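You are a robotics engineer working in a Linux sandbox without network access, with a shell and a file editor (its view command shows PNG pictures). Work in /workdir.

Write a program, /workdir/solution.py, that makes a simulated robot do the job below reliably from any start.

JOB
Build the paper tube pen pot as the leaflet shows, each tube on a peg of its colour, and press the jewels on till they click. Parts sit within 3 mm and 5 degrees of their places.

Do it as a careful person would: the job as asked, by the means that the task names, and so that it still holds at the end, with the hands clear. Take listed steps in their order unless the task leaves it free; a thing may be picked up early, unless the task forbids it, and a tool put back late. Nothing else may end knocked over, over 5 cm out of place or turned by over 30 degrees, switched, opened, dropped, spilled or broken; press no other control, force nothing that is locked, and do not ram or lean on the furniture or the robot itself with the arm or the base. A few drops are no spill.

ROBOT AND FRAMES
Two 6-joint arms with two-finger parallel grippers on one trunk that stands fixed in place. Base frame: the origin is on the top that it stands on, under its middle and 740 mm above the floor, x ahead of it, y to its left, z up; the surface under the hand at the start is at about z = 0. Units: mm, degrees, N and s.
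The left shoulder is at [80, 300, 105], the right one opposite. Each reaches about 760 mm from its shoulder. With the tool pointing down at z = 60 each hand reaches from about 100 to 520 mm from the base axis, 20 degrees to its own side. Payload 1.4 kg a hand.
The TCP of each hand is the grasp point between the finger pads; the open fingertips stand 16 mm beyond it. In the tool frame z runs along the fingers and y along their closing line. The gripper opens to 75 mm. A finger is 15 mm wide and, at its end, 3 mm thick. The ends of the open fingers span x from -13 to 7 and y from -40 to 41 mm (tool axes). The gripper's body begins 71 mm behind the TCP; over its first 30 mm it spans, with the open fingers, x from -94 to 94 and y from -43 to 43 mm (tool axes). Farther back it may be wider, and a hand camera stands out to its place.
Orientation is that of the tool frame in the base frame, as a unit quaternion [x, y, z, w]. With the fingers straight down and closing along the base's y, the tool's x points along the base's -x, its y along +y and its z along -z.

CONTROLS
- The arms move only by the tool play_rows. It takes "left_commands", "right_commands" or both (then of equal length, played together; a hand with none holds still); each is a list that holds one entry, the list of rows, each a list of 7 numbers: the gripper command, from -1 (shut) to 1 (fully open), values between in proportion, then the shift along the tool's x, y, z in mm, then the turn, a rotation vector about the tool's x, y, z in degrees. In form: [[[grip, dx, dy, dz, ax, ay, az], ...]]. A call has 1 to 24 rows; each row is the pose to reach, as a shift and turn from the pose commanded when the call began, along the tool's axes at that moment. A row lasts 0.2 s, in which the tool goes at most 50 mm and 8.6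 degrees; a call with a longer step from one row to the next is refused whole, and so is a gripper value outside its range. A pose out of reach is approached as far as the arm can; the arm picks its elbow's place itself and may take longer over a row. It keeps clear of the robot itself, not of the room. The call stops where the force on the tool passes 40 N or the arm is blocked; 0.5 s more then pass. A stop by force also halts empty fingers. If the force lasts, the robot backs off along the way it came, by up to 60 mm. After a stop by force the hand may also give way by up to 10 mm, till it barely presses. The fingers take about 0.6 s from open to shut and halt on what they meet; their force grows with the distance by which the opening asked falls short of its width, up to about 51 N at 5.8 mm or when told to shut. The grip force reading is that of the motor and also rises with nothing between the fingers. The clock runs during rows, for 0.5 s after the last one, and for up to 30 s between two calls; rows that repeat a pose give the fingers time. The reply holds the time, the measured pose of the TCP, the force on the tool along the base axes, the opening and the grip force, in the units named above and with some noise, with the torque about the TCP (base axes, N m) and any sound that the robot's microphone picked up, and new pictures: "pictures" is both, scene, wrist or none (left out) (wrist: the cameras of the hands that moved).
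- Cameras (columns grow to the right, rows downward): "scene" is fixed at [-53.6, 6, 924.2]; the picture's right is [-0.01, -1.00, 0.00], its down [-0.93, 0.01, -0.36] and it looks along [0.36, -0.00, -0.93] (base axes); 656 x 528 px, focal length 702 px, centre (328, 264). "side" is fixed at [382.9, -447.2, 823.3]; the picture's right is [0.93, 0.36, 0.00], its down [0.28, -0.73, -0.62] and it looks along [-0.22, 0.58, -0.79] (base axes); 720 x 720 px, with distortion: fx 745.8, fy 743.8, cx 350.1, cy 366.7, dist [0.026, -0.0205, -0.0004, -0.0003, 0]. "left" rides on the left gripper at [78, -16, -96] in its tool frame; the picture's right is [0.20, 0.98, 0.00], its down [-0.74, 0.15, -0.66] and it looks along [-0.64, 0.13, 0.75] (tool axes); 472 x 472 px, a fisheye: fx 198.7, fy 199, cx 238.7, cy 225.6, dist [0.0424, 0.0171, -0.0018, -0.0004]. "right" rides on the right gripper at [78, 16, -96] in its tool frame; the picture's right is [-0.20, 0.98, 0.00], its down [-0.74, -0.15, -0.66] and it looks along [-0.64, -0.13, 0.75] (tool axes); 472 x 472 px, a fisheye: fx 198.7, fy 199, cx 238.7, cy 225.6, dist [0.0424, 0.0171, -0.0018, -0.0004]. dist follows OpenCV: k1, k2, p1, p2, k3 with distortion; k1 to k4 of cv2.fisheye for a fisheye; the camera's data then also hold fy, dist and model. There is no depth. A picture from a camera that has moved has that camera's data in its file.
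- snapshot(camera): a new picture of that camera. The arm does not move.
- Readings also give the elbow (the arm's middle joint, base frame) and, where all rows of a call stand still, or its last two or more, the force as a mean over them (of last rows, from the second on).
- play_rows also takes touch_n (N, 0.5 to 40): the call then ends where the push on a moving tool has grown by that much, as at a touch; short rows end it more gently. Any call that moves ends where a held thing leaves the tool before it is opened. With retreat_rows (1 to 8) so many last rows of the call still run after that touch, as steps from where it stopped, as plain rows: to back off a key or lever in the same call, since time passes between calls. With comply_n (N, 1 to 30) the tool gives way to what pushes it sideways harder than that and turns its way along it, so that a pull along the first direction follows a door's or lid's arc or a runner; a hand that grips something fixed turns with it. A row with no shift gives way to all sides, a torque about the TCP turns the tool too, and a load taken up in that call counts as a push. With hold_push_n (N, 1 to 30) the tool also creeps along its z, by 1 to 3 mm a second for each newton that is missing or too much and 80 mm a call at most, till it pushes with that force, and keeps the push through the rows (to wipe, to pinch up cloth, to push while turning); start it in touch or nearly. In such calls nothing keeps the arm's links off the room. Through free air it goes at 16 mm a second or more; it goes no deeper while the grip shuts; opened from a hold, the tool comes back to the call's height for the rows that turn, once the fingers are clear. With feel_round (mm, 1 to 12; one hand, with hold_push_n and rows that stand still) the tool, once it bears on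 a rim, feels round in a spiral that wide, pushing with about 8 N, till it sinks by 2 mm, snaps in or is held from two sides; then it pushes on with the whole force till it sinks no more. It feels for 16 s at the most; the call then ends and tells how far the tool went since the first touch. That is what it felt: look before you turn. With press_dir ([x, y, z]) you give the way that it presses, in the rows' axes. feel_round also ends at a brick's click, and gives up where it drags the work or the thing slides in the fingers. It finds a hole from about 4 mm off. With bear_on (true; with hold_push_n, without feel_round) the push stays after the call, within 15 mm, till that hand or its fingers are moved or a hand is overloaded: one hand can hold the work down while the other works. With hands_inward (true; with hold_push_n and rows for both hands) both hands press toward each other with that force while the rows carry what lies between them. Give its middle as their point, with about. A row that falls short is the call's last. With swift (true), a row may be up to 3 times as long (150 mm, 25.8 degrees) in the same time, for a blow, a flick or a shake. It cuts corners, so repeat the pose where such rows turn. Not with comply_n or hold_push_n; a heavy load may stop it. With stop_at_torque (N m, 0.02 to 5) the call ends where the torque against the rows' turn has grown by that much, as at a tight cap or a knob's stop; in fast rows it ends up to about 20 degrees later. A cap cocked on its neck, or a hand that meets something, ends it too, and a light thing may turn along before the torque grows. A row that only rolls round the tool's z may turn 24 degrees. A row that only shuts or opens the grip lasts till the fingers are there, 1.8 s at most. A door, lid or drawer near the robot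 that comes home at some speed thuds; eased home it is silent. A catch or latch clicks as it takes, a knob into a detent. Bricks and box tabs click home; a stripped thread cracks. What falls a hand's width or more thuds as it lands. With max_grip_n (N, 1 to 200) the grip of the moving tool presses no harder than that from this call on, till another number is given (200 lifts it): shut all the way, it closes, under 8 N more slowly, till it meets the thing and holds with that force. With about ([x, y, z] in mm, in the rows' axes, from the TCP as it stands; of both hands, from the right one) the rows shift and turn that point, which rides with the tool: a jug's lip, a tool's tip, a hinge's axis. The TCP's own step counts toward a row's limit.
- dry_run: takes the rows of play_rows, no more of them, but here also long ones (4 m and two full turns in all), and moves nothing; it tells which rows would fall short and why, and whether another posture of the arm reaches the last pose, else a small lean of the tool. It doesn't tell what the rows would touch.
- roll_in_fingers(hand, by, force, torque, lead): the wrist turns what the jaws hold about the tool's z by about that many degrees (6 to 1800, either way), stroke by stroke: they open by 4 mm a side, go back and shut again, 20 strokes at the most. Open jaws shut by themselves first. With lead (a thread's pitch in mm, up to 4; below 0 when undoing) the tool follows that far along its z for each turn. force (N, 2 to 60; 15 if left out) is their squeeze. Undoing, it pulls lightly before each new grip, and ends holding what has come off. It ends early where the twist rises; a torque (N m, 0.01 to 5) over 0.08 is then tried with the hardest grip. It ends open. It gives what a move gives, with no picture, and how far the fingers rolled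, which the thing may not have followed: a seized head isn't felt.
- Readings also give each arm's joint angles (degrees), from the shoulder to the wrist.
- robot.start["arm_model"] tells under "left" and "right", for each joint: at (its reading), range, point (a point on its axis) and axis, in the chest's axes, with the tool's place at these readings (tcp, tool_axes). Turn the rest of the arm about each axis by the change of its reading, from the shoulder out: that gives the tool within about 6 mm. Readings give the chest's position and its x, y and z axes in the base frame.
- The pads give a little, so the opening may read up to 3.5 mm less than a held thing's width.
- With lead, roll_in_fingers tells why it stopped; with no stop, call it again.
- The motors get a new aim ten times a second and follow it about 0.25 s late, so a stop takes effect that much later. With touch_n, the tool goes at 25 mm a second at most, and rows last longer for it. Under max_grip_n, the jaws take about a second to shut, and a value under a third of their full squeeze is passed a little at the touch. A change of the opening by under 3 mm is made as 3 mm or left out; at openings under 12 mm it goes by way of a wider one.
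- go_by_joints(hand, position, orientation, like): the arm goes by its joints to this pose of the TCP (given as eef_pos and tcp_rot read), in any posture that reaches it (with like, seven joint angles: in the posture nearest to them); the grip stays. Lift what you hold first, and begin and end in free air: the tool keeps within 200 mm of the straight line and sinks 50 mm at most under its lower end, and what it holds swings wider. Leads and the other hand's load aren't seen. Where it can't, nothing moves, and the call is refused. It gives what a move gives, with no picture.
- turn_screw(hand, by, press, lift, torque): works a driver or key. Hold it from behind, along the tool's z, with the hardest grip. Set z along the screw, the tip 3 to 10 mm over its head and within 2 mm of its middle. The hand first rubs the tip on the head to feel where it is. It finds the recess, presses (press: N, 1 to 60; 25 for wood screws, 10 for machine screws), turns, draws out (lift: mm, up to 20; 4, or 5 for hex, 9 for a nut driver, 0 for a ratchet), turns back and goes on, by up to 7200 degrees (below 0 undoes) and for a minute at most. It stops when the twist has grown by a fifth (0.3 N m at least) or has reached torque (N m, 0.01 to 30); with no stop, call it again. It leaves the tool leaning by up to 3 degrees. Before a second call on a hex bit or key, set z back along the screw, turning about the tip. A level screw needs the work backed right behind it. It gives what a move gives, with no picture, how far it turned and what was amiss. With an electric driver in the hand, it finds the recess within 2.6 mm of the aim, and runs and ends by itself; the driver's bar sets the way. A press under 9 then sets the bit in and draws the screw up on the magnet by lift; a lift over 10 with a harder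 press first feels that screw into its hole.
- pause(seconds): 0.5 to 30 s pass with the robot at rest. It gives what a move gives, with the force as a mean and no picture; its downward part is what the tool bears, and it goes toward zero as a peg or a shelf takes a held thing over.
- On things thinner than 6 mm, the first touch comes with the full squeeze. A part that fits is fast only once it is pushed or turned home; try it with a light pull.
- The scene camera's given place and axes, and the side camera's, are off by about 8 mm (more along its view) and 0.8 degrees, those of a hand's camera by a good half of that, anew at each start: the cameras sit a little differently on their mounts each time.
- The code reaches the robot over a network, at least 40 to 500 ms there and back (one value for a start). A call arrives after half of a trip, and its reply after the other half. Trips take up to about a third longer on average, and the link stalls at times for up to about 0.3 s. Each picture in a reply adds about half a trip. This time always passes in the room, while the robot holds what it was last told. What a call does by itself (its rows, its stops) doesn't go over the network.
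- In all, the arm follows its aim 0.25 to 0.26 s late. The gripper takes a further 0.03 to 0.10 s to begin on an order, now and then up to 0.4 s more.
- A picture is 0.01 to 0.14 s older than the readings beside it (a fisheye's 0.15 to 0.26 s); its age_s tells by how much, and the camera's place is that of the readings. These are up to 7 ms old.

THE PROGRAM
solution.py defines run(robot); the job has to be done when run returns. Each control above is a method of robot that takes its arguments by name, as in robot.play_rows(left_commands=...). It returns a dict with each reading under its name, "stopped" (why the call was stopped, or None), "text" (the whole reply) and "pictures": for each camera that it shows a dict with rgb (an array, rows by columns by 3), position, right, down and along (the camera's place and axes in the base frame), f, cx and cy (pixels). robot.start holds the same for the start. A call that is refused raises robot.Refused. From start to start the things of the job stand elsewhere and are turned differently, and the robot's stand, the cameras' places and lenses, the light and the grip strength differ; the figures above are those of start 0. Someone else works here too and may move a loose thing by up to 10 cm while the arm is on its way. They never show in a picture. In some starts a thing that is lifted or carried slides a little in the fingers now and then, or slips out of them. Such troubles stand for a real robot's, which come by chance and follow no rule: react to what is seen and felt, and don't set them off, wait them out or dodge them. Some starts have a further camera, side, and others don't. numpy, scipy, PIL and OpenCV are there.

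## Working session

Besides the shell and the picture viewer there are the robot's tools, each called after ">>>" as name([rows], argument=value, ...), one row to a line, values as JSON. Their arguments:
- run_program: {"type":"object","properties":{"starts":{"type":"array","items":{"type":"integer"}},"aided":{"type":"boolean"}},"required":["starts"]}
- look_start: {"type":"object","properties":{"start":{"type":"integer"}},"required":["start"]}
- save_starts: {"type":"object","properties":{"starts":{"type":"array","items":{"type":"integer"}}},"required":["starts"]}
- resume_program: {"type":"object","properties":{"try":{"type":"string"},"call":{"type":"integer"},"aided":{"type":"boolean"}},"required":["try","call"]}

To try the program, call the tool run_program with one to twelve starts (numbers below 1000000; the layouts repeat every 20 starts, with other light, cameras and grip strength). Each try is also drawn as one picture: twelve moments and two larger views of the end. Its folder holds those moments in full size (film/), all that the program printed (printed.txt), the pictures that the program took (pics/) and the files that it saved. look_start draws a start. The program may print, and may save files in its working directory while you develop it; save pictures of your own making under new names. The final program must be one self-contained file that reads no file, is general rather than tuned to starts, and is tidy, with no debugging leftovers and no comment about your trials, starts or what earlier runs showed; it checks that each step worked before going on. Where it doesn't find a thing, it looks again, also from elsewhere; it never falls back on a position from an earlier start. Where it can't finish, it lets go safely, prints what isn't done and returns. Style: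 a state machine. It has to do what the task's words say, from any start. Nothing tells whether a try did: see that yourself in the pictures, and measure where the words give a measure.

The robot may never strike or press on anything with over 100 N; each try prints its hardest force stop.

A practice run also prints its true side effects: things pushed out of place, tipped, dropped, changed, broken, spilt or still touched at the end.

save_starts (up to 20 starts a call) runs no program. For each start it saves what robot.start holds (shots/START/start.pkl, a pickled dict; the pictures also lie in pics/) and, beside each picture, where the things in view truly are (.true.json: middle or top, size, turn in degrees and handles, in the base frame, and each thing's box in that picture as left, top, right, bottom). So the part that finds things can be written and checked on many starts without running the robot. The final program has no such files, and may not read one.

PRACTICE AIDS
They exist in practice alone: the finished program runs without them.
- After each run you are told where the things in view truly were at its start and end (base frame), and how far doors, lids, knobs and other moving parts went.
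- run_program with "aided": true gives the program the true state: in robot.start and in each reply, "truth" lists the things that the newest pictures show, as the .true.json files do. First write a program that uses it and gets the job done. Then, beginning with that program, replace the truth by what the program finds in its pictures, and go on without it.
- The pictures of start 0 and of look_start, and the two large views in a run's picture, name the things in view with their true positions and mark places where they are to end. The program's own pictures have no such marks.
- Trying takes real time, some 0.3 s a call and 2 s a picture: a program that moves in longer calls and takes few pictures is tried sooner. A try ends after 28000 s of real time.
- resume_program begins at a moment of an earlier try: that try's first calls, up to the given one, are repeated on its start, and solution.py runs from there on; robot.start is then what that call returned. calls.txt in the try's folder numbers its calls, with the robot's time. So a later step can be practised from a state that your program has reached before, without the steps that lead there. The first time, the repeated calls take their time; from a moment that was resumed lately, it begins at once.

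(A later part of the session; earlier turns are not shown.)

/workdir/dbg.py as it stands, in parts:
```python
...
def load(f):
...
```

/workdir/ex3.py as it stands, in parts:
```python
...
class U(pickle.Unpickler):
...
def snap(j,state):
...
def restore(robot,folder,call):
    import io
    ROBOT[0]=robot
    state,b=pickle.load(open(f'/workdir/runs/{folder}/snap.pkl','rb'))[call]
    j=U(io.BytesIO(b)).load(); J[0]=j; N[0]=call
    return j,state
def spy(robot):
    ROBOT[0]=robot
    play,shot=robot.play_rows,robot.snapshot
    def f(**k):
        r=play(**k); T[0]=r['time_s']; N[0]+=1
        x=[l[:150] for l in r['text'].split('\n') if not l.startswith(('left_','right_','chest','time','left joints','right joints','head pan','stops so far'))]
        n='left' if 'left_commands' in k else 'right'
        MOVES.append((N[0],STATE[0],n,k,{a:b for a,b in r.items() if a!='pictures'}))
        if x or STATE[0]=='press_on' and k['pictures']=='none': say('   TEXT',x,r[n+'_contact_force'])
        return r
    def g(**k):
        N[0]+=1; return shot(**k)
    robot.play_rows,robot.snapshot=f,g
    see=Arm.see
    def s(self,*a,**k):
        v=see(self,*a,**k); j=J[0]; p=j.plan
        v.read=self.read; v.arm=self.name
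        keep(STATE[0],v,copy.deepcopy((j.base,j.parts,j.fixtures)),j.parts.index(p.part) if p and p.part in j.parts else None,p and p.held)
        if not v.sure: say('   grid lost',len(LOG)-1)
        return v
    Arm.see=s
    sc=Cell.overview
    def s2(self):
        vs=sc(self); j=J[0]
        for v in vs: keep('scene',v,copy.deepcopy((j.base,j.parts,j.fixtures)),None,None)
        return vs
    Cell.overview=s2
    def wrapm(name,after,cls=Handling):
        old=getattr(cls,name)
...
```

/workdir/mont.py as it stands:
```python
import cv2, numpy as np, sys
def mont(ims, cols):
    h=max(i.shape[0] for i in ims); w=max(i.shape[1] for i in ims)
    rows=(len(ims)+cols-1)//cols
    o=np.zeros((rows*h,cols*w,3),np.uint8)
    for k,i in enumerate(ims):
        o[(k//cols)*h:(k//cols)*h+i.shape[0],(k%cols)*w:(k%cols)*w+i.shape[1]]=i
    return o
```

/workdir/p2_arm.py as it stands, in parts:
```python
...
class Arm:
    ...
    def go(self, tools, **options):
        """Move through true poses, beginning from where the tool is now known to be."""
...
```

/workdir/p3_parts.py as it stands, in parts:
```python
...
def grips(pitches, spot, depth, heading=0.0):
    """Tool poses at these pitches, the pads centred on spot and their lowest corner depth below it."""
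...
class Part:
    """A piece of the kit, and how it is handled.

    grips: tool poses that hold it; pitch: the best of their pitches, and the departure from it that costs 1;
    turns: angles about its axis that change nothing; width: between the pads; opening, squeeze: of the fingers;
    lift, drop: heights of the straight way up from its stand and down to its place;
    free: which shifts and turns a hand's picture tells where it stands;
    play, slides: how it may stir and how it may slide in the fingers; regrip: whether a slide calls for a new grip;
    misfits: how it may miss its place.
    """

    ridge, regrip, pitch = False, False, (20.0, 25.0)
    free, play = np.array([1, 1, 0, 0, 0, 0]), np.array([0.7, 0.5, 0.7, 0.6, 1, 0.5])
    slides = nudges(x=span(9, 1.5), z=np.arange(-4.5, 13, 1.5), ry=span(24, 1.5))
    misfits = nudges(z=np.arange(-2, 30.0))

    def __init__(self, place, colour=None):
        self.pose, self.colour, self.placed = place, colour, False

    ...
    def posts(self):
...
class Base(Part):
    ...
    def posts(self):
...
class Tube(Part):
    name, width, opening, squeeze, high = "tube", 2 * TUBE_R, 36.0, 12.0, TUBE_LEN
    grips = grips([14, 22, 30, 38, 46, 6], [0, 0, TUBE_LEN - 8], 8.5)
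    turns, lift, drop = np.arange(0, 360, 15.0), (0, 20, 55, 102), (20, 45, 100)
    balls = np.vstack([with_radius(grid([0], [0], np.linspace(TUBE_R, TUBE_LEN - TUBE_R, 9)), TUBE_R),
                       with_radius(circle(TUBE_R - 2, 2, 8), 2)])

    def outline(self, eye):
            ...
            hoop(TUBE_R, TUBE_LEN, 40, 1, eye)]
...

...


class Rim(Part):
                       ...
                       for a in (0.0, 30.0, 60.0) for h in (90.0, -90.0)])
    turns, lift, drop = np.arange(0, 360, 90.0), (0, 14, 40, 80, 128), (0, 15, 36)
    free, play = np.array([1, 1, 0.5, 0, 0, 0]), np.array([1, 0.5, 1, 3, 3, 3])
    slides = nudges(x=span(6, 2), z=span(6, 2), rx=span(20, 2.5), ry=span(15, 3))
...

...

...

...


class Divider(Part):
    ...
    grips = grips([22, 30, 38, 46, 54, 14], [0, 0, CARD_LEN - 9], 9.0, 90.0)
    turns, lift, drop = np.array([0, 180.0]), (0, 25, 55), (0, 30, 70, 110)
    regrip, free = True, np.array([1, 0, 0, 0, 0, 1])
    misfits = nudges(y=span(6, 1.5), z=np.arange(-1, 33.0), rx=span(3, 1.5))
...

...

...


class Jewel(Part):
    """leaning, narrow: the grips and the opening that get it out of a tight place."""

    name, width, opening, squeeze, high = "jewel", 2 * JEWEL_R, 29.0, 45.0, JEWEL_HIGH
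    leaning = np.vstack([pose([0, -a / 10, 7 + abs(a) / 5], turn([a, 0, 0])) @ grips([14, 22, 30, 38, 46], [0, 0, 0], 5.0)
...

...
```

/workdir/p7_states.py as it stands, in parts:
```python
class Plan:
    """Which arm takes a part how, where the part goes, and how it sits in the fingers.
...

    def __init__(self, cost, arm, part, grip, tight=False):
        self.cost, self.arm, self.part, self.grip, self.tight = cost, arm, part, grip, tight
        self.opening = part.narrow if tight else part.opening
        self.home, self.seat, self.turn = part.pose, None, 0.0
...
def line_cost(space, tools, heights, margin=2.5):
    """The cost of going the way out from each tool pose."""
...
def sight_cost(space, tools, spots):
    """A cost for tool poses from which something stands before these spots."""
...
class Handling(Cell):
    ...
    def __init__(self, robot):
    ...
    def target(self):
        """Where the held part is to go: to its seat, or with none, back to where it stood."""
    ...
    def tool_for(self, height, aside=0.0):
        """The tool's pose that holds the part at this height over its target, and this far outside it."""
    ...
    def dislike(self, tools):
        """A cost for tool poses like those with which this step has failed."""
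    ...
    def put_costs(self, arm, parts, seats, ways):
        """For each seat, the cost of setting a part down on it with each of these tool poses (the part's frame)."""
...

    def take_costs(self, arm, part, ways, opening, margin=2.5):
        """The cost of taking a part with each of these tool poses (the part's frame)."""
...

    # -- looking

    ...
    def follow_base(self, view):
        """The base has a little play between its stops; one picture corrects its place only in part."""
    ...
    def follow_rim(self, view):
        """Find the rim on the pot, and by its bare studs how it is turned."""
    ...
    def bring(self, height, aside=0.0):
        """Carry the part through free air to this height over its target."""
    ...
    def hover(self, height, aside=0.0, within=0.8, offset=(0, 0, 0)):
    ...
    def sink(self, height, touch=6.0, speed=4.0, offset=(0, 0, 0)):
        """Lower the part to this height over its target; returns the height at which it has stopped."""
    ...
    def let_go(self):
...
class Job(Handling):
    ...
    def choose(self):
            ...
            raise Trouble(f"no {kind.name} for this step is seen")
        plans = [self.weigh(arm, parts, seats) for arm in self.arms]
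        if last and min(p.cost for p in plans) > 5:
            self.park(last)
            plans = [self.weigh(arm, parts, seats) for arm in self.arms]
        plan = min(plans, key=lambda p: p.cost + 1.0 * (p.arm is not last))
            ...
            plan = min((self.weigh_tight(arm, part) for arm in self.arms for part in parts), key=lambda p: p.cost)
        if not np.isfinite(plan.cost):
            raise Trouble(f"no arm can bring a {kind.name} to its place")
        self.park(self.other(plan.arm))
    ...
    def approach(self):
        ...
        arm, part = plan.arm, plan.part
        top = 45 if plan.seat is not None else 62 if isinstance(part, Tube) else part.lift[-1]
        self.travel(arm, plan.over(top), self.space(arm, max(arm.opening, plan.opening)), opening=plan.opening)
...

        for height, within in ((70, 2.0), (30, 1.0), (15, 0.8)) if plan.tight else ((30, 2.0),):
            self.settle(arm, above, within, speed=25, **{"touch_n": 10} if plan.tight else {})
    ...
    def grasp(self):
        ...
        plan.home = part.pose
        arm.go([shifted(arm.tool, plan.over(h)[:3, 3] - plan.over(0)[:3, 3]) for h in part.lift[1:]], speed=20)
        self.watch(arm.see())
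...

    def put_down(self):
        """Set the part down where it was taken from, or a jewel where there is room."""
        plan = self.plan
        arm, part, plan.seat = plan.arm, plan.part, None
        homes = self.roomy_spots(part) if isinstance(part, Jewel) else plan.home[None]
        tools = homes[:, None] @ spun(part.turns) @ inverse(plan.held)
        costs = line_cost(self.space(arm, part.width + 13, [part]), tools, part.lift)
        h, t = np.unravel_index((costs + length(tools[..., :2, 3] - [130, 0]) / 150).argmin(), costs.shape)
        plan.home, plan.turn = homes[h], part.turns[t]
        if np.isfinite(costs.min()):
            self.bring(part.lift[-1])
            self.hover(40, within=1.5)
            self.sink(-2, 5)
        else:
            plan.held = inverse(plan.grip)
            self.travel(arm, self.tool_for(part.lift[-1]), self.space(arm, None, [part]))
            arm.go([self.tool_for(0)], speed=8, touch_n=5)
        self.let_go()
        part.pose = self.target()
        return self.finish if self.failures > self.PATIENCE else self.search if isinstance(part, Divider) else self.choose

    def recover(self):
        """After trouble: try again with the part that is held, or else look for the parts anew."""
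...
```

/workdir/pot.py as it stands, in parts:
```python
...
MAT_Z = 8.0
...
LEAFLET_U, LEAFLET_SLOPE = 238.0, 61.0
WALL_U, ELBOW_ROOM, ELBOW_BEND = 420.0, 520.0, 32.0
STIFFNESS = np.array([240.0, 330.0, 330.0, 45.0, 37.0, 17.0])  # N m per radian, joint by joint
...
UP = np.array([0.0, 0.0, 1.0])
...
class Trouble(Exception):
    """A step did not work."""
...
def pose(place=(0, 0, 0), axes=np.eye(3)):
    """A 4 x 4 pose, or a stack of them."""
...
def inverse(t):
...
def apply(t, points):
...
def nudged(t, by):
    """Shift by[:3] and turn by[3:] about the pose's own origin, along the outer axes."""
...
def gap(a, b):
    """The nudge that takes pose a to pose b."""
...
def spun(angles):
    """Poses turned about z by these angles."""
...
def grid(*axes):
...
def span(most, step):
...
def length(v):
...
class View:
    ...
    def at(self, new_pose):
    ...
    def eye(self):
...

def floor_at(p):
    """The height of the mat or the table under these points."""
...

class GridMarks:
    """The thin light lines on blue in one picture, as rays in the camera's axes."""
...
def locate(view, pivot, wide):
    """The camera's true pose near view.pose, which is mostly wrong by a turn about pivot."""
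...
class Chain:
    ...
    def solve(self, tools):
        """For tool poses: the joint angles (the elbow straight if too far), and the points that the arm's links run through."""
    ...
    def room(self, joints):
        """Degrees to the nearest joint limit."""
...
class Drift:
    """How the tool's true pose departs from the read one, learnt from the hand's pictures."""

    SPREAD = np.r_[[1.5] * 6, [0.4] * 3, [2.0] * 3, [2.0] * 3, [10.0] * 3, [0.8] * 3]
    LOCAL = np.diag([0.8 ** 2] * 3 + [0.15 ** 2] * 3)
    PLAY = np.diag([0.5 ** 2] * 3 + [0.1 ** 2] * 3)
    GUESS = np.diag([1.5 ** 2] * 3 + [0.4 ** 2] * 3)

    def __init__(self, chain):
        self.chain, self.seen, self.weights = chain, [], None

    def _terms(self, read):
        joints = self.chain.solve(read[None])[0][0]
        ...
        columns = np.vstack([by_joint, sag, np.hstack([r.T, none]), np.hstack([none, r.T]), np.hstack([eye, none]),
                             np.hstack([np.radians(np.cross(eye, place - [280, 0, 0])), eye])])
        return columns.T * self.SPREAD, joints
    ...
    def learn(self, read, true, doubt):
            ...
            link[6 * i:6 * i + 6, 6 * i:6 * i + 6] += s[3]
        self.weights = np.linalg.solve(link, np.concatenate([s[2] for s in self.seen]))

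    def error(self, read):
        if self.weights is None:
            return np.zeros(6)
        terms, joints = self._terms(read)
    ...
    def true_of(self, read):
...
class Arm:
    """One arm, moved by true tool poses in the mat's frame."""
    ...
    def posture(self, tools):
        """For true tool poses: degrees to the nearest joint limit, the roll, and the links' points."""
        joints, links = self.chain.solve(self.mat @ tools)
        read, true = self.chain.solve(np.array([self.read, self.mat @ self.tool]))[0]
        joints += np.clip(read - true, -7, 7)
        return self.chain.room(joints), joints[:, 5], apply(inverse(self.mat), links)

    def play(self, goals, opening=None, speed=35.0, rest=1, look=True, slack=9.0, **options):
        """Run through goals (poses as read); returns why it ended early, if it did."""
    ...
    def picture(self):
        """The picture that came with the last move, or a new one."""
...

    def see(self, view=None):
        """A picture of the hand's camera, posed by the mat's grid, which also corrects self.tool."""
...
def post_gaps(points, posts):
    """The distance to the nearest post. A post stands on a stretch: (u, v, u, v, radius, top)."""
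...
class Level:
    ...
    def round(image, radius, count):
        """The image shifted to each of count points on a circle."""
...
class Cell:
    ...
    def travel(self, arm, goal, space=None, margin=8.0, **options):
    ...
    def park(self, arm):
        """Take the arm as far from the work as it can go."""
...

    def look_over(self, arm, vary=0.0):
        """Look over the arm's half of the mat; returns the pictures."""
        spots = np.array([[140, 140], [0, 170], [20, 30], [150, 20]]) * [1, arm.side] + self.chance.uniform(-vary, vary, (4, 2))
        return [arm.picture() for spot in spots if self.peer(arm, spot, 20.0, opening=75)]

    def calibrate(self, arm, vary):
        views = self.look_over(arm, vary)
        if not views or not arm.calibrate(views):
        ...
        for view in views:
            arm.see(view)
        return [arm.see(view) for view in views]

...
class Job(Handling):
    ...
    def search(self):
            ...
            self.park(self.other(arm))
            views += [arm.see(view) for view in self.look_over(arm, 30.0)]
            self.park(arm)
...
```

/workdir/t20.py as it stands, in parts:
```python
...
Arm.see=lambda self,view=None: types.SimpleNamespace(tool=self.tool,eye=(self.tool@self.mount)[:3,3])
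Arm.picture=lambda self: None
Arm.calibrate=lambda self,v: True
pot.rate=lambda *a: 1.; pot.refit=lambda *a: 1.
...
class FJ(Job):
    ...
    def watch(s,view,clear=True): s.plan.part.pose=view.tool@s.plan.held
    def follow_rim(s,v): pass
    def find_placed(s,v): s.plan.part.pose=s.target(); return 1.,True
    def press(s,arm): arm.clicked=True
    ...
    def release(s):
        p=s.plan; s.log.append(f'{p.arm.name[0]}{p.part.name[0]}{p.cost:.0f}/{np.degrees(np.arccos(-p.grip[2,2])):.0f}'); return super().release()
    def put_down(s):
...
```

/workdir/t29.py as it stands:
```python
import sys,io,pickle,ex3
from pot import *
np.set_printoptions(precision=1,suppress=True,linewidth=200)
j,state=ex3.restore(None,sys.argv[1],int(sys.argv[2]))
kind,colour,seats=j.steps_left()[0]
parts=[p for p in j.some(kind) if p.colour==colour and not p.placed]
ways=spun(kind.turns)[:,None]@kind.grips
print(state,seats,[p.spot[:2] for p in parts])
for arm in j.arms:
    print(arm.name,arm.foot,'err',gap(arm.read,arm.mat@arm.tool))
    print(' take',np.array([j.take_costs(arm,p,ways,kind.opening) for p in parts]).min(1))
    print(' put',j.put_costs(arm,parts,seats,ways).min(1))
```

```bash
cd /workdir && cat > t34.py <<'EOF'
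import sys,ex3,glob
from dbg import *
from pot import *
np.set_printoptions(precision=1,suppress=True,linewidth=220)
E={k:[] for k in 'abc'}
for run in sorted(glob.glob('runs/018_*')+glob.glob('runs/019_*')):
    L=[l[1] for l in pickle.load(open(f'{run}/log.pkl','rb')) if l[0] not in('search','survey','scene') and l[1].sure]
    S=pickle.load(open(f'{run}/snap.pkl','rb')); e={k:[] for k in 'abc'}
    for c in sorted(S):
        if S[c][0]!='choose': continue
        j,_=ex3.restore(None,run[5:],c)
        for arm in j.arms:
            V=[v for v in L if c<v.call<c+10 and v.arm==arm.name]
            if not V: continue
            T=np.array([v.tool for v in V]+[arm.tool]); act=arm.chain.solve(np.array([v.read for v in V]+[arm.read]))[0]
            q=arm.chain.solve(arm.mat@T)[0]; e['a']+=list(q[:-1]+np.clip(act[-1]-q[-1],-7,7)-act[:-1])
            d=arm.drift; k=d.SPREAD*(d.terms.T@d.weights)
            W=nudged(pose([280,0,0]),k[15:])@pose([-280,0,0]); H=nudged(np.eye(4),k[9:15])
            q=arm.chain.solve(inverse(W)@arm.mat@T@inverse(H))[0]; e['b']+=list(q[:-1]+np.clip(act[-1]-q[-1],-7,7)-act[:-1])
            e['c']+=list(q[:-1]-k[:6]-np.r_[0,k[6:9]*[1.3,1.2,.3],0,0]-act[:-1])
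    print(run,*[(k,np.abs(e[k]).max(0)) for k in e]); 
    for k in e: E[k]+=e[k]
for k in E: print(k,np.std(E[k],0),np.percentile(np.abs(E[k]),99,axis=0))
EOF
python3 t34.py
```

```text
runs/018_start60 ('a', array([2.3, 2.1, 5. , 2.6, 1.5, 1.8])) ('b', array([0.9, 0.8, 1.5, 1.3, 0.4, 0.7])) ('c', array([0.8, 0.9, 1.5, 1. , 0.5, 0.7]))
runs/018_start65 ('a', array([ 5.8, 10.2, 22.2, 15.4,  3.5,  4.7])) ('b', array([ 0.8,  6.8, 14.4,  8.3,  1. ,  0.7])) ('c', array([ 0.9,  7. , 14.8,  8.5,  1.2,  0.8]))
runs/018_start72 ('a', array([2.8, 1.4, 2.9, 1.9, 2.3, 2.1])) ('b', array([0.7, 1.1, 2.7, 1.7, 0.6, 0.7])) ('c', array([0.8, 1.2, 3.2, 2. , 0.7, 0.6]))
runs/018_start73 ('a', array([2.9, 1.8, 3. , 2.7, 1.7, 2.5])) ('b', array([0.9, 1.3, 2.5, 1.7, 0.8, 1.1])) ('c', array([0.7, 1.4, 3.3, 2. , 0.6, 0.7]))
runs/019_start61 ('a', array([ 7.5,  7.1, 12. ,  8.7,  4.3,  6. ])) ('b', array([0.7, 1.3, 2.2, 1.8, 0.6, 0.6])) ('c', array([0.5, 1.2, 2. , 1.5, 0.4, 0.5]))
runs/019_start62 ('a', array([3.8, 3.1, 2.5, 2.1, 2.7, 2.9])) ('b', array([1.1, 0.9, 1.4, 1. , 0.6, 0.8])) ('c', array([1. , 0.9, 1.5, 0.9, 0.6, 0.8]))
runs/019_start64 ('a', array([6.6, 3.3, 7. , 4.7, 5.4, 4.4])) ('b', array([0.9, 0.9, 1.1, 0.8, 0.8, 1.1])) ('c', array([0.9, 0.9, 1. , 0.9, 0.8, 0.7]))
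runs/019_start66 ('a', array([11.6,  7.6, 16.7, 12.1,  5.8, 10.2])) ('b', array([ 0.7,  5.2, 12.3,  5.5,  0.7,  0.6])) ('c', array([ 0.6,  5.2, 12.2,  5.6,  0.8,  0.6]))
runs/019_start67 ('a', array([9.3, 4.7, 6.3, 8. , 3.2, 8.5])) ('b', array([0.8, 1.3, 1.6, 1.2, 0.9, 0.8])) ('c', array([0.8, 1.3, 1.5, 1.3, 0.7, 0.8]))
runs/019_start68 ('a', array([3.6, 3.2, 6.6, 6.7, 2.3, 2.9])) ('b', array([0.9, 1.2, 1.6, 0.8, 1. , 0.7])) ('c', array([1. , 1.1, 2.1, 0.8, 0.9, 0.9]))
runs/019_start70 ('a', array([4.1, 3. , 5.3, 3.9, 2.6, 3.4])) ('b', array([0.6, 1.2, 3.5, 1.3, 0.6, 0.6])) ('c', array([0.5, 1.3, 3.6, 1.3, 0.5, 0.7]))
runs/019_start71 ('a', array([1.4, 2.5, 4.7, 2.5, 1.2, 1.1])) ('b', array([0.6, 1.6, 3. , 1.8, 0.6, 0.5])) ('c', array([0.6, 1.7, 3.2, 1.9, 0.5, 0.5]))
a [1.7 1.2 2.1 1.8 1.1 1.5] [8.  4.3 9.1 7.2 4.8 6.8]
b [0.3 0.4 0.8 0.5 0.2 0.2] [0.7 1.1 1.6 1.2 0.7 0.7]
c [0.2 0.4 0.8 0.5 0.2 0.2] [0.7 1.1 2.  1.3 0.6 0.6]
```

```bash
cd /workdir && cat > t35.py <<'EOF'
import sys,ex3,glob
from dbg import *
from pot import *
np.set_printoptions(precision=1,suppress=True,linewidth=220)
M={m[0]:m for m in pickle.load(open(f'runs/{sys.argv[1]}/moves.pkl','rb'))}
for c in map(int,sys.argv[2].split(',')):
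    if c not in M: continue
    m=M[c]; k=m[3]; rows=np.array(k[m[2]+'_commands'][0]); print(c,m[1],m[2],len(rows),'t',m[4]['time_s'],m[4][m[2]+'_joint angles'],m[4][m[2]+'_contact_force'],m[4][m[2]+'_eef_pos'],m[4]['stopped'],rows[-1]); 
EOF
python3 t35.py 019_start66 237,238,239,240,241,242,243,167,168,169,170; python3 t35.py 018_start65 64,65,66,163,164,165,166;  python3 t35.py 018_start72 200,201,202,203; grep -n -B3 -A3 TROUBLE runs/018_start65/out.txt; grep -B5 -A3 "TROUBLE in slip_on" runs/019_start66/out.txt
```

```text
237 release left 6 t 559.0 [51.8, 13.9, 0.0, 74.3, 80.6, 93.8, 23.3] [-0.2, 0.6, 0.0] [261.3, 33.9, 184.9] None [ -0.2  -9.4  -0.3 -44.   -0.1  -0.1   0.1]
238 approach left 12 t 562.6 [25.3, 53.8, 0.0, 17.6, 89.6, 88.2, -1.8] [1.1, -0.9, 0.2] [494.8, 90.1, 154.4] None [  -0.2 -174.   160.3   64.6    0.5   -7.9   -0.3]
239 recover left 2 t 563.9 [25.2, 53.7, 0.0, 18.0, 89.0, 87.9, -2.1] [-1.1, 0.3, -0.6] [496.2, 89.5, 154.2] None [-0.2  0.   0.  -0.   0.  -0.  -0. ]
240 search left 5 t 565.7 [18.9, 17.6, 0.0, 70.5, 61.7, 77.7, -15.6] [-1.8, 0.3, -0.7] [455.8, 139.5, 196.9] None [  1.   43.7  23.9 -60.3   5.6 -12.    9.1]
241 search left 9 t 568.5 [31.3, -8.5, 0.0, 95.5, 74.1, 93.3, 12.6] [0.5, -1.5, 0.5] [281.8, 165.0, 197.6] None [  1.  131.5 -88.2 -79.  -10.1  12.2 -17.8]
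242 search left 8 t 571.1 [50.7, 15.4, 0.0, 69.8, 75.5, 85.6, -6.0] [-0.4, 0.0, 0.0] [286.5, 10.3, 198.9] None [   1.   -49.3 -146.4   19.    14.2    0.4   37.1]
243 search left 9 t 573.9 [33.6, 29.8, 0.0, 53.0, 65.6, 85.8, -3.1] [-1.0, 0.9, -1.6] [450.3, 29.2, 197.2] None [  1.  -70.  150.5  21.5  -8.5 -12.7 -17.5]
167 carry right 17 t 416.9 [43.6, -7.4, 0.0, 100.1, 55.6, 59.1, -35.4] [-0.7, -0.8, -0.9] [250.6, -30.7, 200.7] None [  -1.   173.4    2.8 -164.9  -11.4   -1.7  -10. ]
168 slip_on right 2 t 418.4 [43.6, -5.9, 0.0, 98.6, 57.5, 59.4, -36.1] [0.1, -0.1, 0.1] [252.0, -31.2, 198.9] None [-1.   2.4 -1.   0.2 -0.9  1.5  0.1]
169 slip_on right 5 t 420.4 [43.5, -6.7, 0.0, 102.1, 54.1, 58.8, -36.1] [-0.6, -0.8, -1.1] [251.3, -30.1, 188.2] stopped in row 2 (right hand): the force on the tool changed by as much as was asked; the commanded pose now lies on the row's line, as far along as the tool got [-1.  34.7 -1.6 36.2 -0.2 -0.3  0.1]
170 recover right 4 t 422.1 [43.4, -3.4, 0.0, 86.9, 66.7, 58.9, -36.4] [-1.0, 0.6, 0.3] [252.2, -30.8, 238.7] None [ -1.  -33.6   2.8 -37.3   0.   -0.    0.1]
64 grasp right 3 t 156.0 [74.7, 39.5, 0.0, 66.1, 31.2, 88.9, 3.4] [-0.5, -0.7, -0.2] [205.5, 253.5, 95.2] None [-1.  0.  0. -0. -0.  0. -0.]
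65 grasp right 7 t 158.0 [74.4, 52.9, 0.0, 17.5, 66.2, 88.0, 3.7] [-0.5, -0.6, -0.4] [205.7, 255.3, 198.2] None [ -1.  -78.5   6.8 -77.2  -1.2   0.1   0.7]
66 carry right 16 t 162.1 [72.6, 18.7, 0.0, 69.3, 65.8, 126.1, 50.6] [-0.1, 0.0, 0.1] [253.9, 82.8, 206.7] None [  -1.   101.   -97.  -116.    43.7   -2.9   41.4]
163 grasp right 7 t 370.8 [72.9, 39.8, 0.0, 38.2, 66.9, 87.8, 1.7] [-0.3, -2.6, -0.7] [204.9, 197.9, 195.7] None [ -1.  -56.3   3.3 -84.    0.1   0.   -0.1]
164 carry right 11 t 372.0 [72.9, 48.7, 0.0, 17.7, 78.3, 87.1, 1.6] [0.7, -1.0, -0.4] [204.2, 201.5, 210.7] None [  -1.   136.9  -43.4 -111.1   -9.4    0.5  -11.6]
165 recover right 2 t 372.9 [72.8, 49.1, 0.0, 16.9, 78.7, 86.8, 1.7] [-0.3, 0.0, 0.7] [204.2, 201.7, 211.3] None [ -1.  -15.3   3.5 -12.   -1.3  -0.    0.3]
166 carry right 9 t 375.7 [50.2, 15.5, 0.0, 71.7, 65.1, 66.1, -30.0] [1.4, 0.3, 0.6] [285.0, 43.7, 205.9] None [  -1.   103.4 -124.3  -76.9   -9.1    0.3  -11.4]
200 check left 16 t 546.0 [58.9, 13.8, 0.0, 73.6, 74.6, 118.6, 55.3] [-0.2, 1.5, -0.8] [294.5, 4.3, 198.5] None [ -0.6 -10.6   1.7 -13.5 -53.4   0.4 -72.2]
201 approach left 9 t 549.8 [36.4, 53.8, 0.0, 20.0, 79.2, 86.0, -5.1] [0.3, -0.8, -0.7] [475.3, -15.5, 152.6] None [  -0.2 -127.6  -26.2  135.6   23.9    5.5   37.4]
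202 recover left 2 t 551.4 [36.4, 53.8, 0.0, 20.3, 79.1, 85.9, -5.1] [1.5, -0.8, 0.4] [474.8, -15.9, 151.8] None [-0.2  0.   0.   0.  -0.   0.   0. ]
203 search left 8 t 554.0 [21.9, 30.7, 0.0, 48.7, 80.3, 90.8, 3.4] [-0.1, 0.7, -0.6] [456.2, 140.9, 195.5] None [  1.   87.7 101.2 -96.8 -10.9   6.8 -22.3]
101-357s #156 CHOOSE right purple tube at [-39.6 168.3] cost 2.2 rel -0 pitch 38
102-371s #163     watch v155 d=[-0.  0.  0. -0. -0.  0.] gain=0.00 op=18.6 off=[ -0.4  -1.7 102.6] tilt=0.4 F=[-0.3, -2.6, -0.7]
103-372s #164    TEXT ["right hand out of reach, approached as far as the arm can: row 1 (row 1: the arm can't take that pose from this posture; short by 8.0 mm and 0.0 degre"] [0.7, -1.0, -0.4]
104:372s #164 TROUBLE in carry Trouble('the right arm was stopped on its way: the arm fell short') v155
105-373s #165    TEXT ["right hand out of reach, approached as far as the arm can: row 1 (row 1: the arm can't take that pose from this posture; short by 19.0 mm and 1.0 degr"] [-0.3, 0.0, 0.7]
106-373s #165     watch v156 d=[ 0.6 -0.  -0.3  0.2  0.5 -0.1] gain=0.00 op=18.6 off=[ -1.7 182.1 104. ] tilt=0.6 F=[-0.3, 0.0, 0.7]
107-373s #165 STATE recover -> carry
412s #166     watch v158 d=[-0.  0.  0.  0.  0.  0.] gain=0.00 op=18.9 off=[-3.9 -5.8 94.4] tilt=1.7 F=[0.2, 1.3, 0.3]
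417s #167     watch v159 d=[ 0. -0. -0. -0. -0. -0.] gain=0.02 op=18.9 off=[ -7.    1.7 102.8] tilt=1.7 F=[-0.7, -0.8, -0.9]
417s #167   carry seat 6 turn 15.0
418s #168     watch v160 d=[ 0.1  0.  -0.7  0.   0.4 -0. ] gain=0.08 op=18.9 off=[ -6.9  -0.6 100.6] tilt=0.4 F=[0.1, -0.1, 0.1]
420s #169    TEXT ["stopped in row 2 (right hand): the force on the tool changed by as much as was asked; the commanded pose now lies on the row's line, as far along as t"] [-0.6, -0.8, -1.1]
420s #169 TROUBLE in slip_on Trouble("the right hand was stopped: stopped in row 2 (right hand): the force on the tool changed by as much as was asked; the commanded pose now lies on the row's line, as far along as the tool got") v160
422s #170     watch v161 d=[-0.3  0.4  1.  -0.2 -0.6  0.1] gain=0.02 op=18.9 off=[ -8.    0.9 139.9] tilt=0.6 F=[-1.0, 0.6, 0.3]
422s #170 STATE recover -> carry
424s #171     watch v162 d=[ 0.2 -0.4 -0.3  0.2  0.1 -0.1] gain=0.00 op=18.9 off=[ -8.6  -4.1 100.4] tilt=0.5 F=[0.4, 0.1, 1.0]
```

```bash
cd /workdir && python3 - <<'EOF'
import re
s=open('p2_arm.py').read()
s=s.replace('''        self.chain, self.seen, self.weights = chain, [], None
''','''        self.chain, self.seen, self.weights = chain, [], None
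        self.stand = self.hand = np.eye(4)
''')
s=s.replace('''np.hstack([np.radians(np.cross(eye, place - [280, 0, 0])), eye])])''','''np.hstack([np.radians(np.cross(eye, place - self.MIDDLE)), eye])])''')
s=s.replace('''    GUESS = np.diag([1.5 ** 2] * 3 + [0.4 ** 2] * 3)
''','''    GUESS = np.diag([1.5 ** 2] * 3 + [0.4 ** 2] * 3)
    MIDDLE = np.array([280.0, 0, 0])
''')
s=s.replace('''    """How the tool's true pose departs from the read one, learnt from the hand's pictures."""
''','''    """How the tool's true pose departs from the read one, learnt from the hand's pictures.

    It has shares for each joint, for sag, for the hand on its wrist and the arm on its stand, and a local one.
    """
''')
s=s.replace('''        self.weights = np.linalg.solve(link, np.concatenate([s[2] for s in self.seen]))
''','''        self.weights = np.linalg.solve(link, np.concatenate([s[2] for s in self.seen]))
        shares = self.SPREAD * (self.weights @ self.terms)
        self.hand = nudged(np.eye(4), shares[9:15])
        self.stand = nudged(pose(self.MIDDLE), shares[15:]) @ pose(-self.MIDDLE)
''')
s=s.replace('''        joints, links = self.chain.solve(self.mat @ tools)
        read, true = self.chain.solve(np.array([self.read, self.mat @ self.tool]))[0]
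        joints += np.clip(read - true, -7, 7)
        return self.chain.room(joints), joints[:, 5], apply(inverse(self.mat), links)
''','''        frame = inverse(self.drift.stand) @ self.mat
        joints, links = self.chain.solve(np.vstack([frame @ np.vstack([tools, [self.tool]]) @ inverse(self.drift.hand),
                                                    [self.read]]))
        joints = joints[:-2] + np.clip(joints[-1] - joints[-2], -7, 7)
        return self.chain.room(joints), joints[:, 5], apply(inverse(frame), links[:-2])
''')
old=s[s.index('    def see(self, view=None):'):]
new='''    def posed(self, view, wide):
        """A picture of the hand's camera, posed by the mat's grid, which also corrects self.tool."""
        read = view.pose @ inverse(self.given_mount)
        tool = guess = inverse(self.mat) @ self.drift.true_of(read)
        trained = len(self.drift.seen) > 2
        found = locate(view.at(guess @ self.mount), guess[:3, 3], wide or not trained)
        if found is not None:
            tool = found[0] @ inverse(self.mount)
            lever = np.eye(6)
            lever[:3, 3:] = np.radians(np.cross(np.eye(3), tool[:3, 3] - found[0][:3, 3])).T
            carry = np.kron(np.eye(2), self.mat[:3, :3]) @ lever
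            doubt = 2 * carry @ found[1] @ carry.T
            if trained and length(gap(guess, tool)[:3]) > (25 if wide else 9):
                tool, found = guess, None
            else:
                self.drift.learn(read, self.mat @ tool, doubt)
                trust = np.linalg.solve(2 * lever @ found[1] @ lever.T + Drift.GUESS, gap(guess, tool))
                tool = nudged(guess, Drift.GUESS @ trust) if trained else tool
        self.tool = tool
        view = view.at(tool @ self.mount)
        view.tool, view.opening, view.sure = tool, self.opening, found is not None
        return view

    def see(self):
        """A posed picture; if it doesn't agree with the readings, the arm rests and looks again."""
        view = self.posed(self.picture(), wide=False)
        if not view.sure:
            self.play([], rest=3)
            view = self.posed(self.picture(), wide=True)
        return view
'''
s=s.replace(old,new)
open('p2_arm.py','w').write(s)
s=open('p6_job.py').read()
s=s.replace('''    def look_over(self, arm, vary=0.0):
        """Look over the arm's half of the mat; returns the pictures."""''','''    def look_over(self, arm, take, vary):
        """Go over the arm's half of the mat; returns the pictures that take() gives on the way."""''')
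s=s.replace("return [arm.picture() for spot in spots if","return [take() for spot in spots if")
s=s.replace("views = self.look_over(arm, vary)","views = self.look_over(arm, arm.picture, vary)")
s=s.replace('''            arm.see(view)
        return [arm.see(view) for view in views]''','''            arm.posed(view, wide=True)
        return [arm.posed(view, wide=True) for view in views]''')
open('p6_job.py','w').write(s)
s=open('p7_states.py').read()
s=s.replace("views += [arm.see(view) for view in self.look_over(arm, 30.0)]","views += self.look_over(arm, arm.see, 30.0)")
open('p7_states.py','w').write(s)
s=open('p1_core.py').read()
s=s.replace("420.0, 520.0, 32.0","420.0, 520.0, 29.0")
old=s[s.index('def floor_at(p):'):s.index('class GridMarks')]
s=s.replace(old,'')
open('p1_core.py','w').write(s)
s=open('ex3.py').read()
s=s.replace("see=Arm.see","see=Arm.posed").replace("Arm.see=s","Arm.posed=s")
s=s.replace("    j=U(io.BytesIO(b)).load(); J[0]=j; N[0]=call\n","    j=U(io.BytesIO(b)).load(); J[0]=j; N[0]=call\n    for a in j.arms:\n        d=a.drift\n        if not hasattr(d,'stand'):\n            k=d.SPREAD*(d.weights@d.terms); d.hand=nudged(np.eye(4),k[9:15]); d.stand=nudged(pose(d.MIDDLE),k[15:])@pose(-d.MIDDLE)\n")
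open('ex3.py','w').write(s)
EOF
grep -n floor_at p*.py; ./build.sh; cat > t36.py <<'EOF'
# how far the grid fit lies from the drift's guess, over the logged runs (replays the learning)
import sys,ex3,glob
from pot import *
import pickle
np.set_printoptions(precision=1,suppress=True,linewidth=220)
for run in sorted(glob.glob('runs/018_*')+glob.glob('runs/019_*')):
    L=[l[1] for l in pickle.load(open(f'{run}/log.pkl','rb')) if l[0] not in('search','survey','scene') and l[1].sure]
    S=pickle.load(open(f'{run}/snap.pkl','rb')); e=[]
    C=sorted(S)
    for c in C:
        j,_=ex3.restore(None,run[5:],c)
        for arm in j.arms:
            V=[v for v in L if c<v.call<c+4 and v.arm==arm.name][:1]
            e+=[length(gap(arm.drift.true_of(v.read),arm.mat@v.tool)[:3]) for v in V]
    print(run,np.median(e).round(1),np.sort(e)[-6:])
EOF
python3 t36.py
```

```text
pot.py:236:def floor_at(p):
runs/018_start60 1.3 [2.6 2.7 2.7 2.8 3.4 3.9]
runs/018_start65 1.2 [2.4 2.7 2.8 3.  3.4 4.5]
runs/018_start72 1.6 [2.6 2.8 2.8 2.8 3.9 4.5]
runs/018_start73 0.9 [1.9 2.  2.2 2.2 2.7 2.7]
runs/019_start61 1.5 [ 2.2  2.4  2.5  3.1  9.1 10.9]
runs/019_start62 1.2 [1.7 2.  2.1 2.3 2.4 2.8]
runs/019_start64 1.9 [2.7 2.7 3.1 3.5 3.8 3.8]
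runs/019_start66 1.7 [2.9 2.9 3.2 3.6 3.7 8. ]
runs/019_start67 1.6 [2.4 2.5 2.5 2.7 3.  3. ]
runs/019_start68 1.7 [3.3 3.8 4.  4.4 5.3 5.3]
runs/019_start70 1.2 [2.1 2.3 2.9 3.3 6.  8. ]
runs/019_start71 1.1 [2.3 2.4 2.4 2.6 2.7 2.9]
```

```bash
cd /workdir && python3 - <<'EOF'
s=open('p2_arm.py').read()
s=s.replace("(25 if wide else 9)","(25 if wide else 7)")
open('p2_arm.py','w').write(s)

s=open('p3_parts.py').read()
s=s.replace('''    misfits: how it may miss its place.
    """
''','''    misfits: how it may miss its place; leaning, narrow: the grips and the opening that get it out of a tight place.
    """
''')
s=s.replace('''    """leaning, narrow: the grips and the opening that get it out of a tight place."""

''','')
s=s.replace('''    turns, lift, drop = np.arange(0, 360, 15.0), (0, 20, 55, 102), (20, 45, 100)
''','''    leaning, narrow = grips, 30.0
    turns, lift, drop = np.arange(0, 360, 15.0), (0, 20, 55, 102), (20, 45, 100)
''')
s=s.replace('''    turns, lift, drop = np.arange(0, 360, 90.0), (0, 14, 40, 80, 128), (0, 15, 36)
''','''    leaning, narrow = grips[:10], 37.0
    turns, lift, drop = np.arange(0, 360, 90.0), (0, 14, 40, 80, 128), (0, 15, 36)
''')
s=s.replace('''    turns, lift, drop = np.array([0, 180.0]), (0, 25, 55), (0, 30, 70, 110)
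''','''    turns, lift, drop = np.array([0, 180.0]), (0, 30, 55), (0, 30, 70, 110)
''')
open('p3_parts.py','w').write(s)

s=open('p7_states.py').read()
s=s.replace('''    def __init__(self, cost, arm, part, grip, tight=False):
        self.cost, self.arm, self.part, self.grip, self.tight = cost, arm, part, grip, tight
''','''    def __init__(self, cost, arm, part, grip, lift, tight=False):
        self.cost, self.arm, self.part, self.grip, self.lift, self.tight = cost, arm, part, grip, lift, tight
''')
old=s[s.index('    def take_costs('):s.index('    # -- looking')]
new='''    def take_costs(self, arm, part, ways, opening, lift, margin=2.5):
        """The cost of taking a part with each of these tool poses (the part's frame)."""
        space, tools = self.space(arm, opening, [part]), part.pose @ ways
        costs = line_cost(space, tools, lift, margin) + self.dislike(tools)
        return costs + sight_cost(space, tools, part.spot + 6 * UP) if isinstance(part, Jewel) else costs

    def weigh(self, arm, parts, seats, lift):
        """The best way for this arm to bring one of the parts to one of the seats."""
        kind = type(parts[0])
        ways = spun(kind.turns)[:, None] @ kind.grips
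        bias = np.abs(np.degrees(np.arccos(-kind.grips[:, 2, 2])) - kind.pitch[0]) / kind.pitch[1]
        takes = np.array([self.take_costs(arm, part, ways, kind.opening, lift) for part in parts])
        total = takes.min((0, 1)) + self.put_costs(arm, parts, seats, ways).min((0, 1)) + bias
        g = total.argmin()
        p, t = np.unravel_index(takes[..., g].argmin(), takes.shape[:2])
        return Plan(total[g], arm, parts[p], ways[t, g], lift)

    def weigh_tight(self, arm, part):
        """The way with the most room for this arm to get a part out of a narrow place."""
        ways = (spun(np.arange(0, 360, 7.5))[:, None] @ part.leaning).reshape(-1, 4, 4)
        for lift, margin in [(lift, m) for m in (3.5, 2.0, 0.7, -1.0) for lift in (part.lift, part.lift[:-1])]:
            costs = self.take_costs(arm, part, ways, part.narrow, lift, margin) + 4 * ways[:, 2, 2] - 2 * margin
            if np.isfinite(costs.min()):
                break
        return Plan(costs.min(), arm, part, ways[costs.argmin()], lift, tight=True)

    def roomy_spots(self, part):
        """Poses on the mat with room all round."""
        spots = grid(np.arange(30, 190, 30), span(180, 30), [MAT_Z])
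        room = np.minimum(post_gaps(spots, self.posts([part])), length(spots[:, :2]) - 85)
        return pose(spots[room >= min(30 + length(part.balls[:, :2]).max() + part.balls[0, 3], np.sort(room)[-6])])

'''
s=s.replace(old,new)
old=s[s.index('        plans = [self.weigh(arm, parts, seats) for arm in self.arms]\n        if last'):s.index('        if not np.isfinite(plan.cost):\n            raise Trouble(f"no arm')]
new='''        plans = [self.weigh(arm, parts, seats, kind.lift) for arm in self.arms]
        if min(p.cost for p in plans) > 5:
            self.park(last or self.arms[0])
            plans = [self.weigh(arm, parts, seats, kind.lift) for arm in self.arms]
        if not np.isfinite(min(p.cost for p in plans)):
            plans = [self.weigh(arm, parts, seats, kind.lift[:-1]) for arm in self.arms]
        plan = min(plans, key=lambda p: p.cost + 1.0 * (p.arm is not last))
        if not np.isfinite(plan.cost) and kind is not Divider and self.failures < self.PATIENCE:
            self.failures += 1
            plan = min((self.weigh_tight(arm, part) for arm in self.arms for part in parts), key=lambda p: p.cost)
'''
s=s.replace(old,new)
s=s.replace('''        if min(p.cost for p in plans) > 5:
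            self.park(last or self.arms[0])
''','''        if last and min(p.cost for p in plans) > 5:
            self.park(last)
''')
s=s.replace("top = 45 if plan.seat is not None else 62 if isinstance(part, Tube) else part.lift[-1]","top = 45 if plan.seat is not None else min(plan.lift[-1], 62 if isinstance(part, Tube) else np.inf)")
s=s.replace('''        for height, within in ((70, 2.0), (30, 1.0), (15, 0.8)) if plan.tight else ((30, 2.0),):''','''        for height, within in ((min(70, top), 2.0), (30, 1.0), (15, 0.8)) if plan.tight else ((30, 2.0),):''')
s=s.replace("for h in part.lift[1:]], speed=20)","for h in plan.lift[1:]], speed=20)")
old=s[s.index('    def put_down(self):'):s.index('    def recover(self):')]
new='''    def put_down(self):
        """Set the part down where there is room; a tube or the divider goes back on its stand if it can."""
        plan = self.plan
        arm, part, plan.seat = plan.arm, plan.part, None
        homes = self.roomy_spots(part) if plan.tight or isinstance(part, Jewel) else plan.home[None]
        tools = homes[:, None] @ spun(part.turns) @ inverse(plan.held)
        costs = line_cost(self.space(arm, part.width + 13, [part]), tools, plan.lift)
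        h, t = np.unravel_index((costs + length(tools[..., :2, 3] - [130, 0]) / 150).argmin(), costs.shape)
        if np.isfinite(costs.min()):
            plan.home, plan.turn = homes[h], part.turns[t]
            self.bring(plan.lift[-1])
            self.hover(40, within=1.5)
            self.sink(-2, 5)
        else:
            plan.held, plan.turn = inverse(plan.grip), 0.0
            self.travel(arm, self.tool_for(plan.lift[-1]), self.space(arm, None, [part]))
            arm.go([self.tool_for(0)], speed=8, touch_n=5)
        self.let_go()
        part.pose = self.target()
        return self.finish if self.failures > self.PATIENCE else self.search if isinstance(part, Divider) else self.choose

'''
s=s.replace(old,new)
open('p7_states.py','w').write(s)
s=open('t20.py').read()
s=s.replace("Arm.picture=lambda self: None","Arm.picture=lambda self: None\nArm.posed=lambda self,view,wide: Arm.see(self)")
s=s.replace("    def follow_rim(s,v): pass","    def follow_rim(s,v): pass\n    def follow_base(s,v): pass")
s=s.replace("{p.part.name[0]}{p.cost:.0f}/","{p.part.name[0]}{p.cost:.0f}{'' if p.lift==p.part.lift else 'SHORT'}/")
open('t20.py','w').write(s)
s=open('t29.py').read()
s=s.replace("print(' take',np.array([j.take_costs(arm,p,ways,kind.opening) for p in parts]).min(1))","[print(' take',np.array([j.take_costs(arm,p,ways,kind.opening,l) for p in parts]).min(1)) for l in (kind.lift,kind.lift[:-1])]")
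open('t29.py','w').write(s)
EOF
./build.sh; grep -E "TROUBLE|STATE|CHOOSE" runs/019_start68/out.txt | cut -c1-150 | head -30; python3 -c "
import pickle
S=pickle.load(open('runs/019_start68/snap.pkl','rb')); print([(k,v[0]) for k,v in S.items() if v[0]=='choose'])"; cat fake.py
```

```text
29s #13 CHOOSE left gold tube at [  15.1 -115.2] cost 0.1 rel 10 pitch 22
80s #26 CHOOSE left gold tube at [ 15.3 168.3] cost 0.3 rel 11 pitch 22
108s #40 CHOOSE left gold tube at [ -39.8 -115.2] cost 1.2 rel -27 pitch 22
138s #53 CHOOSE left gold tube at [-39.8 221.5] cost 2.7 rel 35 pitch 22
167s #66 CHOOSE left black tube at [ 15.1 115.3] cost 0.1 rel 12 pitch 22
192s #78 CHOOSE left black tube at [  15.1 -168. ] cost 0.3 rel -1 pitch 22
220s #93 CHOOSE left black tube at [ -39.8 -220.9] cost 1.8 rel 10 pitch 30
250s #107 CHOOSE left black tube at [-39.8 115.1] cost 3.5 rel 32 pitch 30
276s #119 CHOOSE left purple tube at [ 15.1 221.6] cost 0.2 rel 11 pitch 22
305s #133 CHOOSE left purple tube at [  15.2 -221. ] cost 0.5 rel 18 pitch 22
333s #146 CHOOSE left purple tube at [ -39.9 -168.1] cost 1.7 rel -38 pitch 22
348s #152 TROUBLE in carry Trouble('the left arm was stopped on its way: stopped in row 8 (left hand): the held thing left the tool; the commanded pos
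350s #154 STATE recover -> search
382s #165 CHOOSE right purple tube at [   0.2 -121.5] cost 1.0 rel 14 pitch 30
426s #179 TROUBLE in choose Trouble('no arm can bring a tube to its place') v165
426s #179 STATE recover -> search
456s #190 TROUBLE in choose Trouble('no arm can bring a tube to its place') v174
456s #190 STATE recover -> search
488s #201 TROUBLE in choose Trouble('no arm can bring a tube to its place') v183
488s #201 STATE recover -> search
521s #212 TROUBLE in choose Trouble('no arm can bring a tube to its place') v192
521s #212 STATE recover -> search
550s #222 TROUBLE in choose Trouble('no arm can bring a tube to its place') v200
550s #222 STATE recover -> search
581s #233 TROUBLE in choose Trouble('no arm can bring a tube to its place') v209
581s #233 STATE recover -> search
612s #244 TROUBLE in choose Trouble('no arm can bring a tube to its place') v218
612s #244 STATE recover -> search
644s #255 TROUBLE in choose Trouble('no arm can bring a tube to its place') v227
644s #255 STATE recover -> search
[(13, 'choose'), (26, 'choose'), (40, 'choose'), (53, 'choose'), (66, 'choose'), (78, 'choose'), (93, 'choose'), (107, 'choose'), (119, 'choose'), (133, 'choose'), (146, 'choose'), (165, 'choose'), (178, 'choose'), (277, 'choose'), (290, 'choose'), (305, 'choose'), (328, 'choose'), (402, 'choose'), (442, 'choose'), (519, 'choose')]
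# kinematic stand-in for planning tests
from pot import *; from dbg import *
class Fake:
    def __init__(s,k): s.start=start(k); s.state=dict(s.start); s.rows=0
    def play_rows(s,**k):
        for n in ('left','right'):
            if n+'_commands' in k:
                r=k[n+'_commands'][0][-1]; s.rows+=len(k[n+'_commands'][0])
                t=pose(s.state[n+'_eef_pos'],Rotation.from_quat(s.state[n+'_tcp_rot']).as_matrix())@pose(r[1:4],turn(r[4:]))
                s.state[n+'_eef_pos']=t[:3,3]; s.state[n+'_tcp_rot']=Rotation.from_matrix(t[:3,:3]).as_quat(); s.state[n+'_opening']=(r[0]+1)*37.5
        return dict(s.state,pictures={},stopped=None)
import os
def mats():
    if not os.path.exists('/workdir/mats.pkl'): pickle.dump([find_mat(View(start(s)['pictures']['scene'])) for s in range(20)],open('/workdir/mats.pkl','wb'))
    return pickle.load(open('/workdir/mats.pkl','rb'))
```

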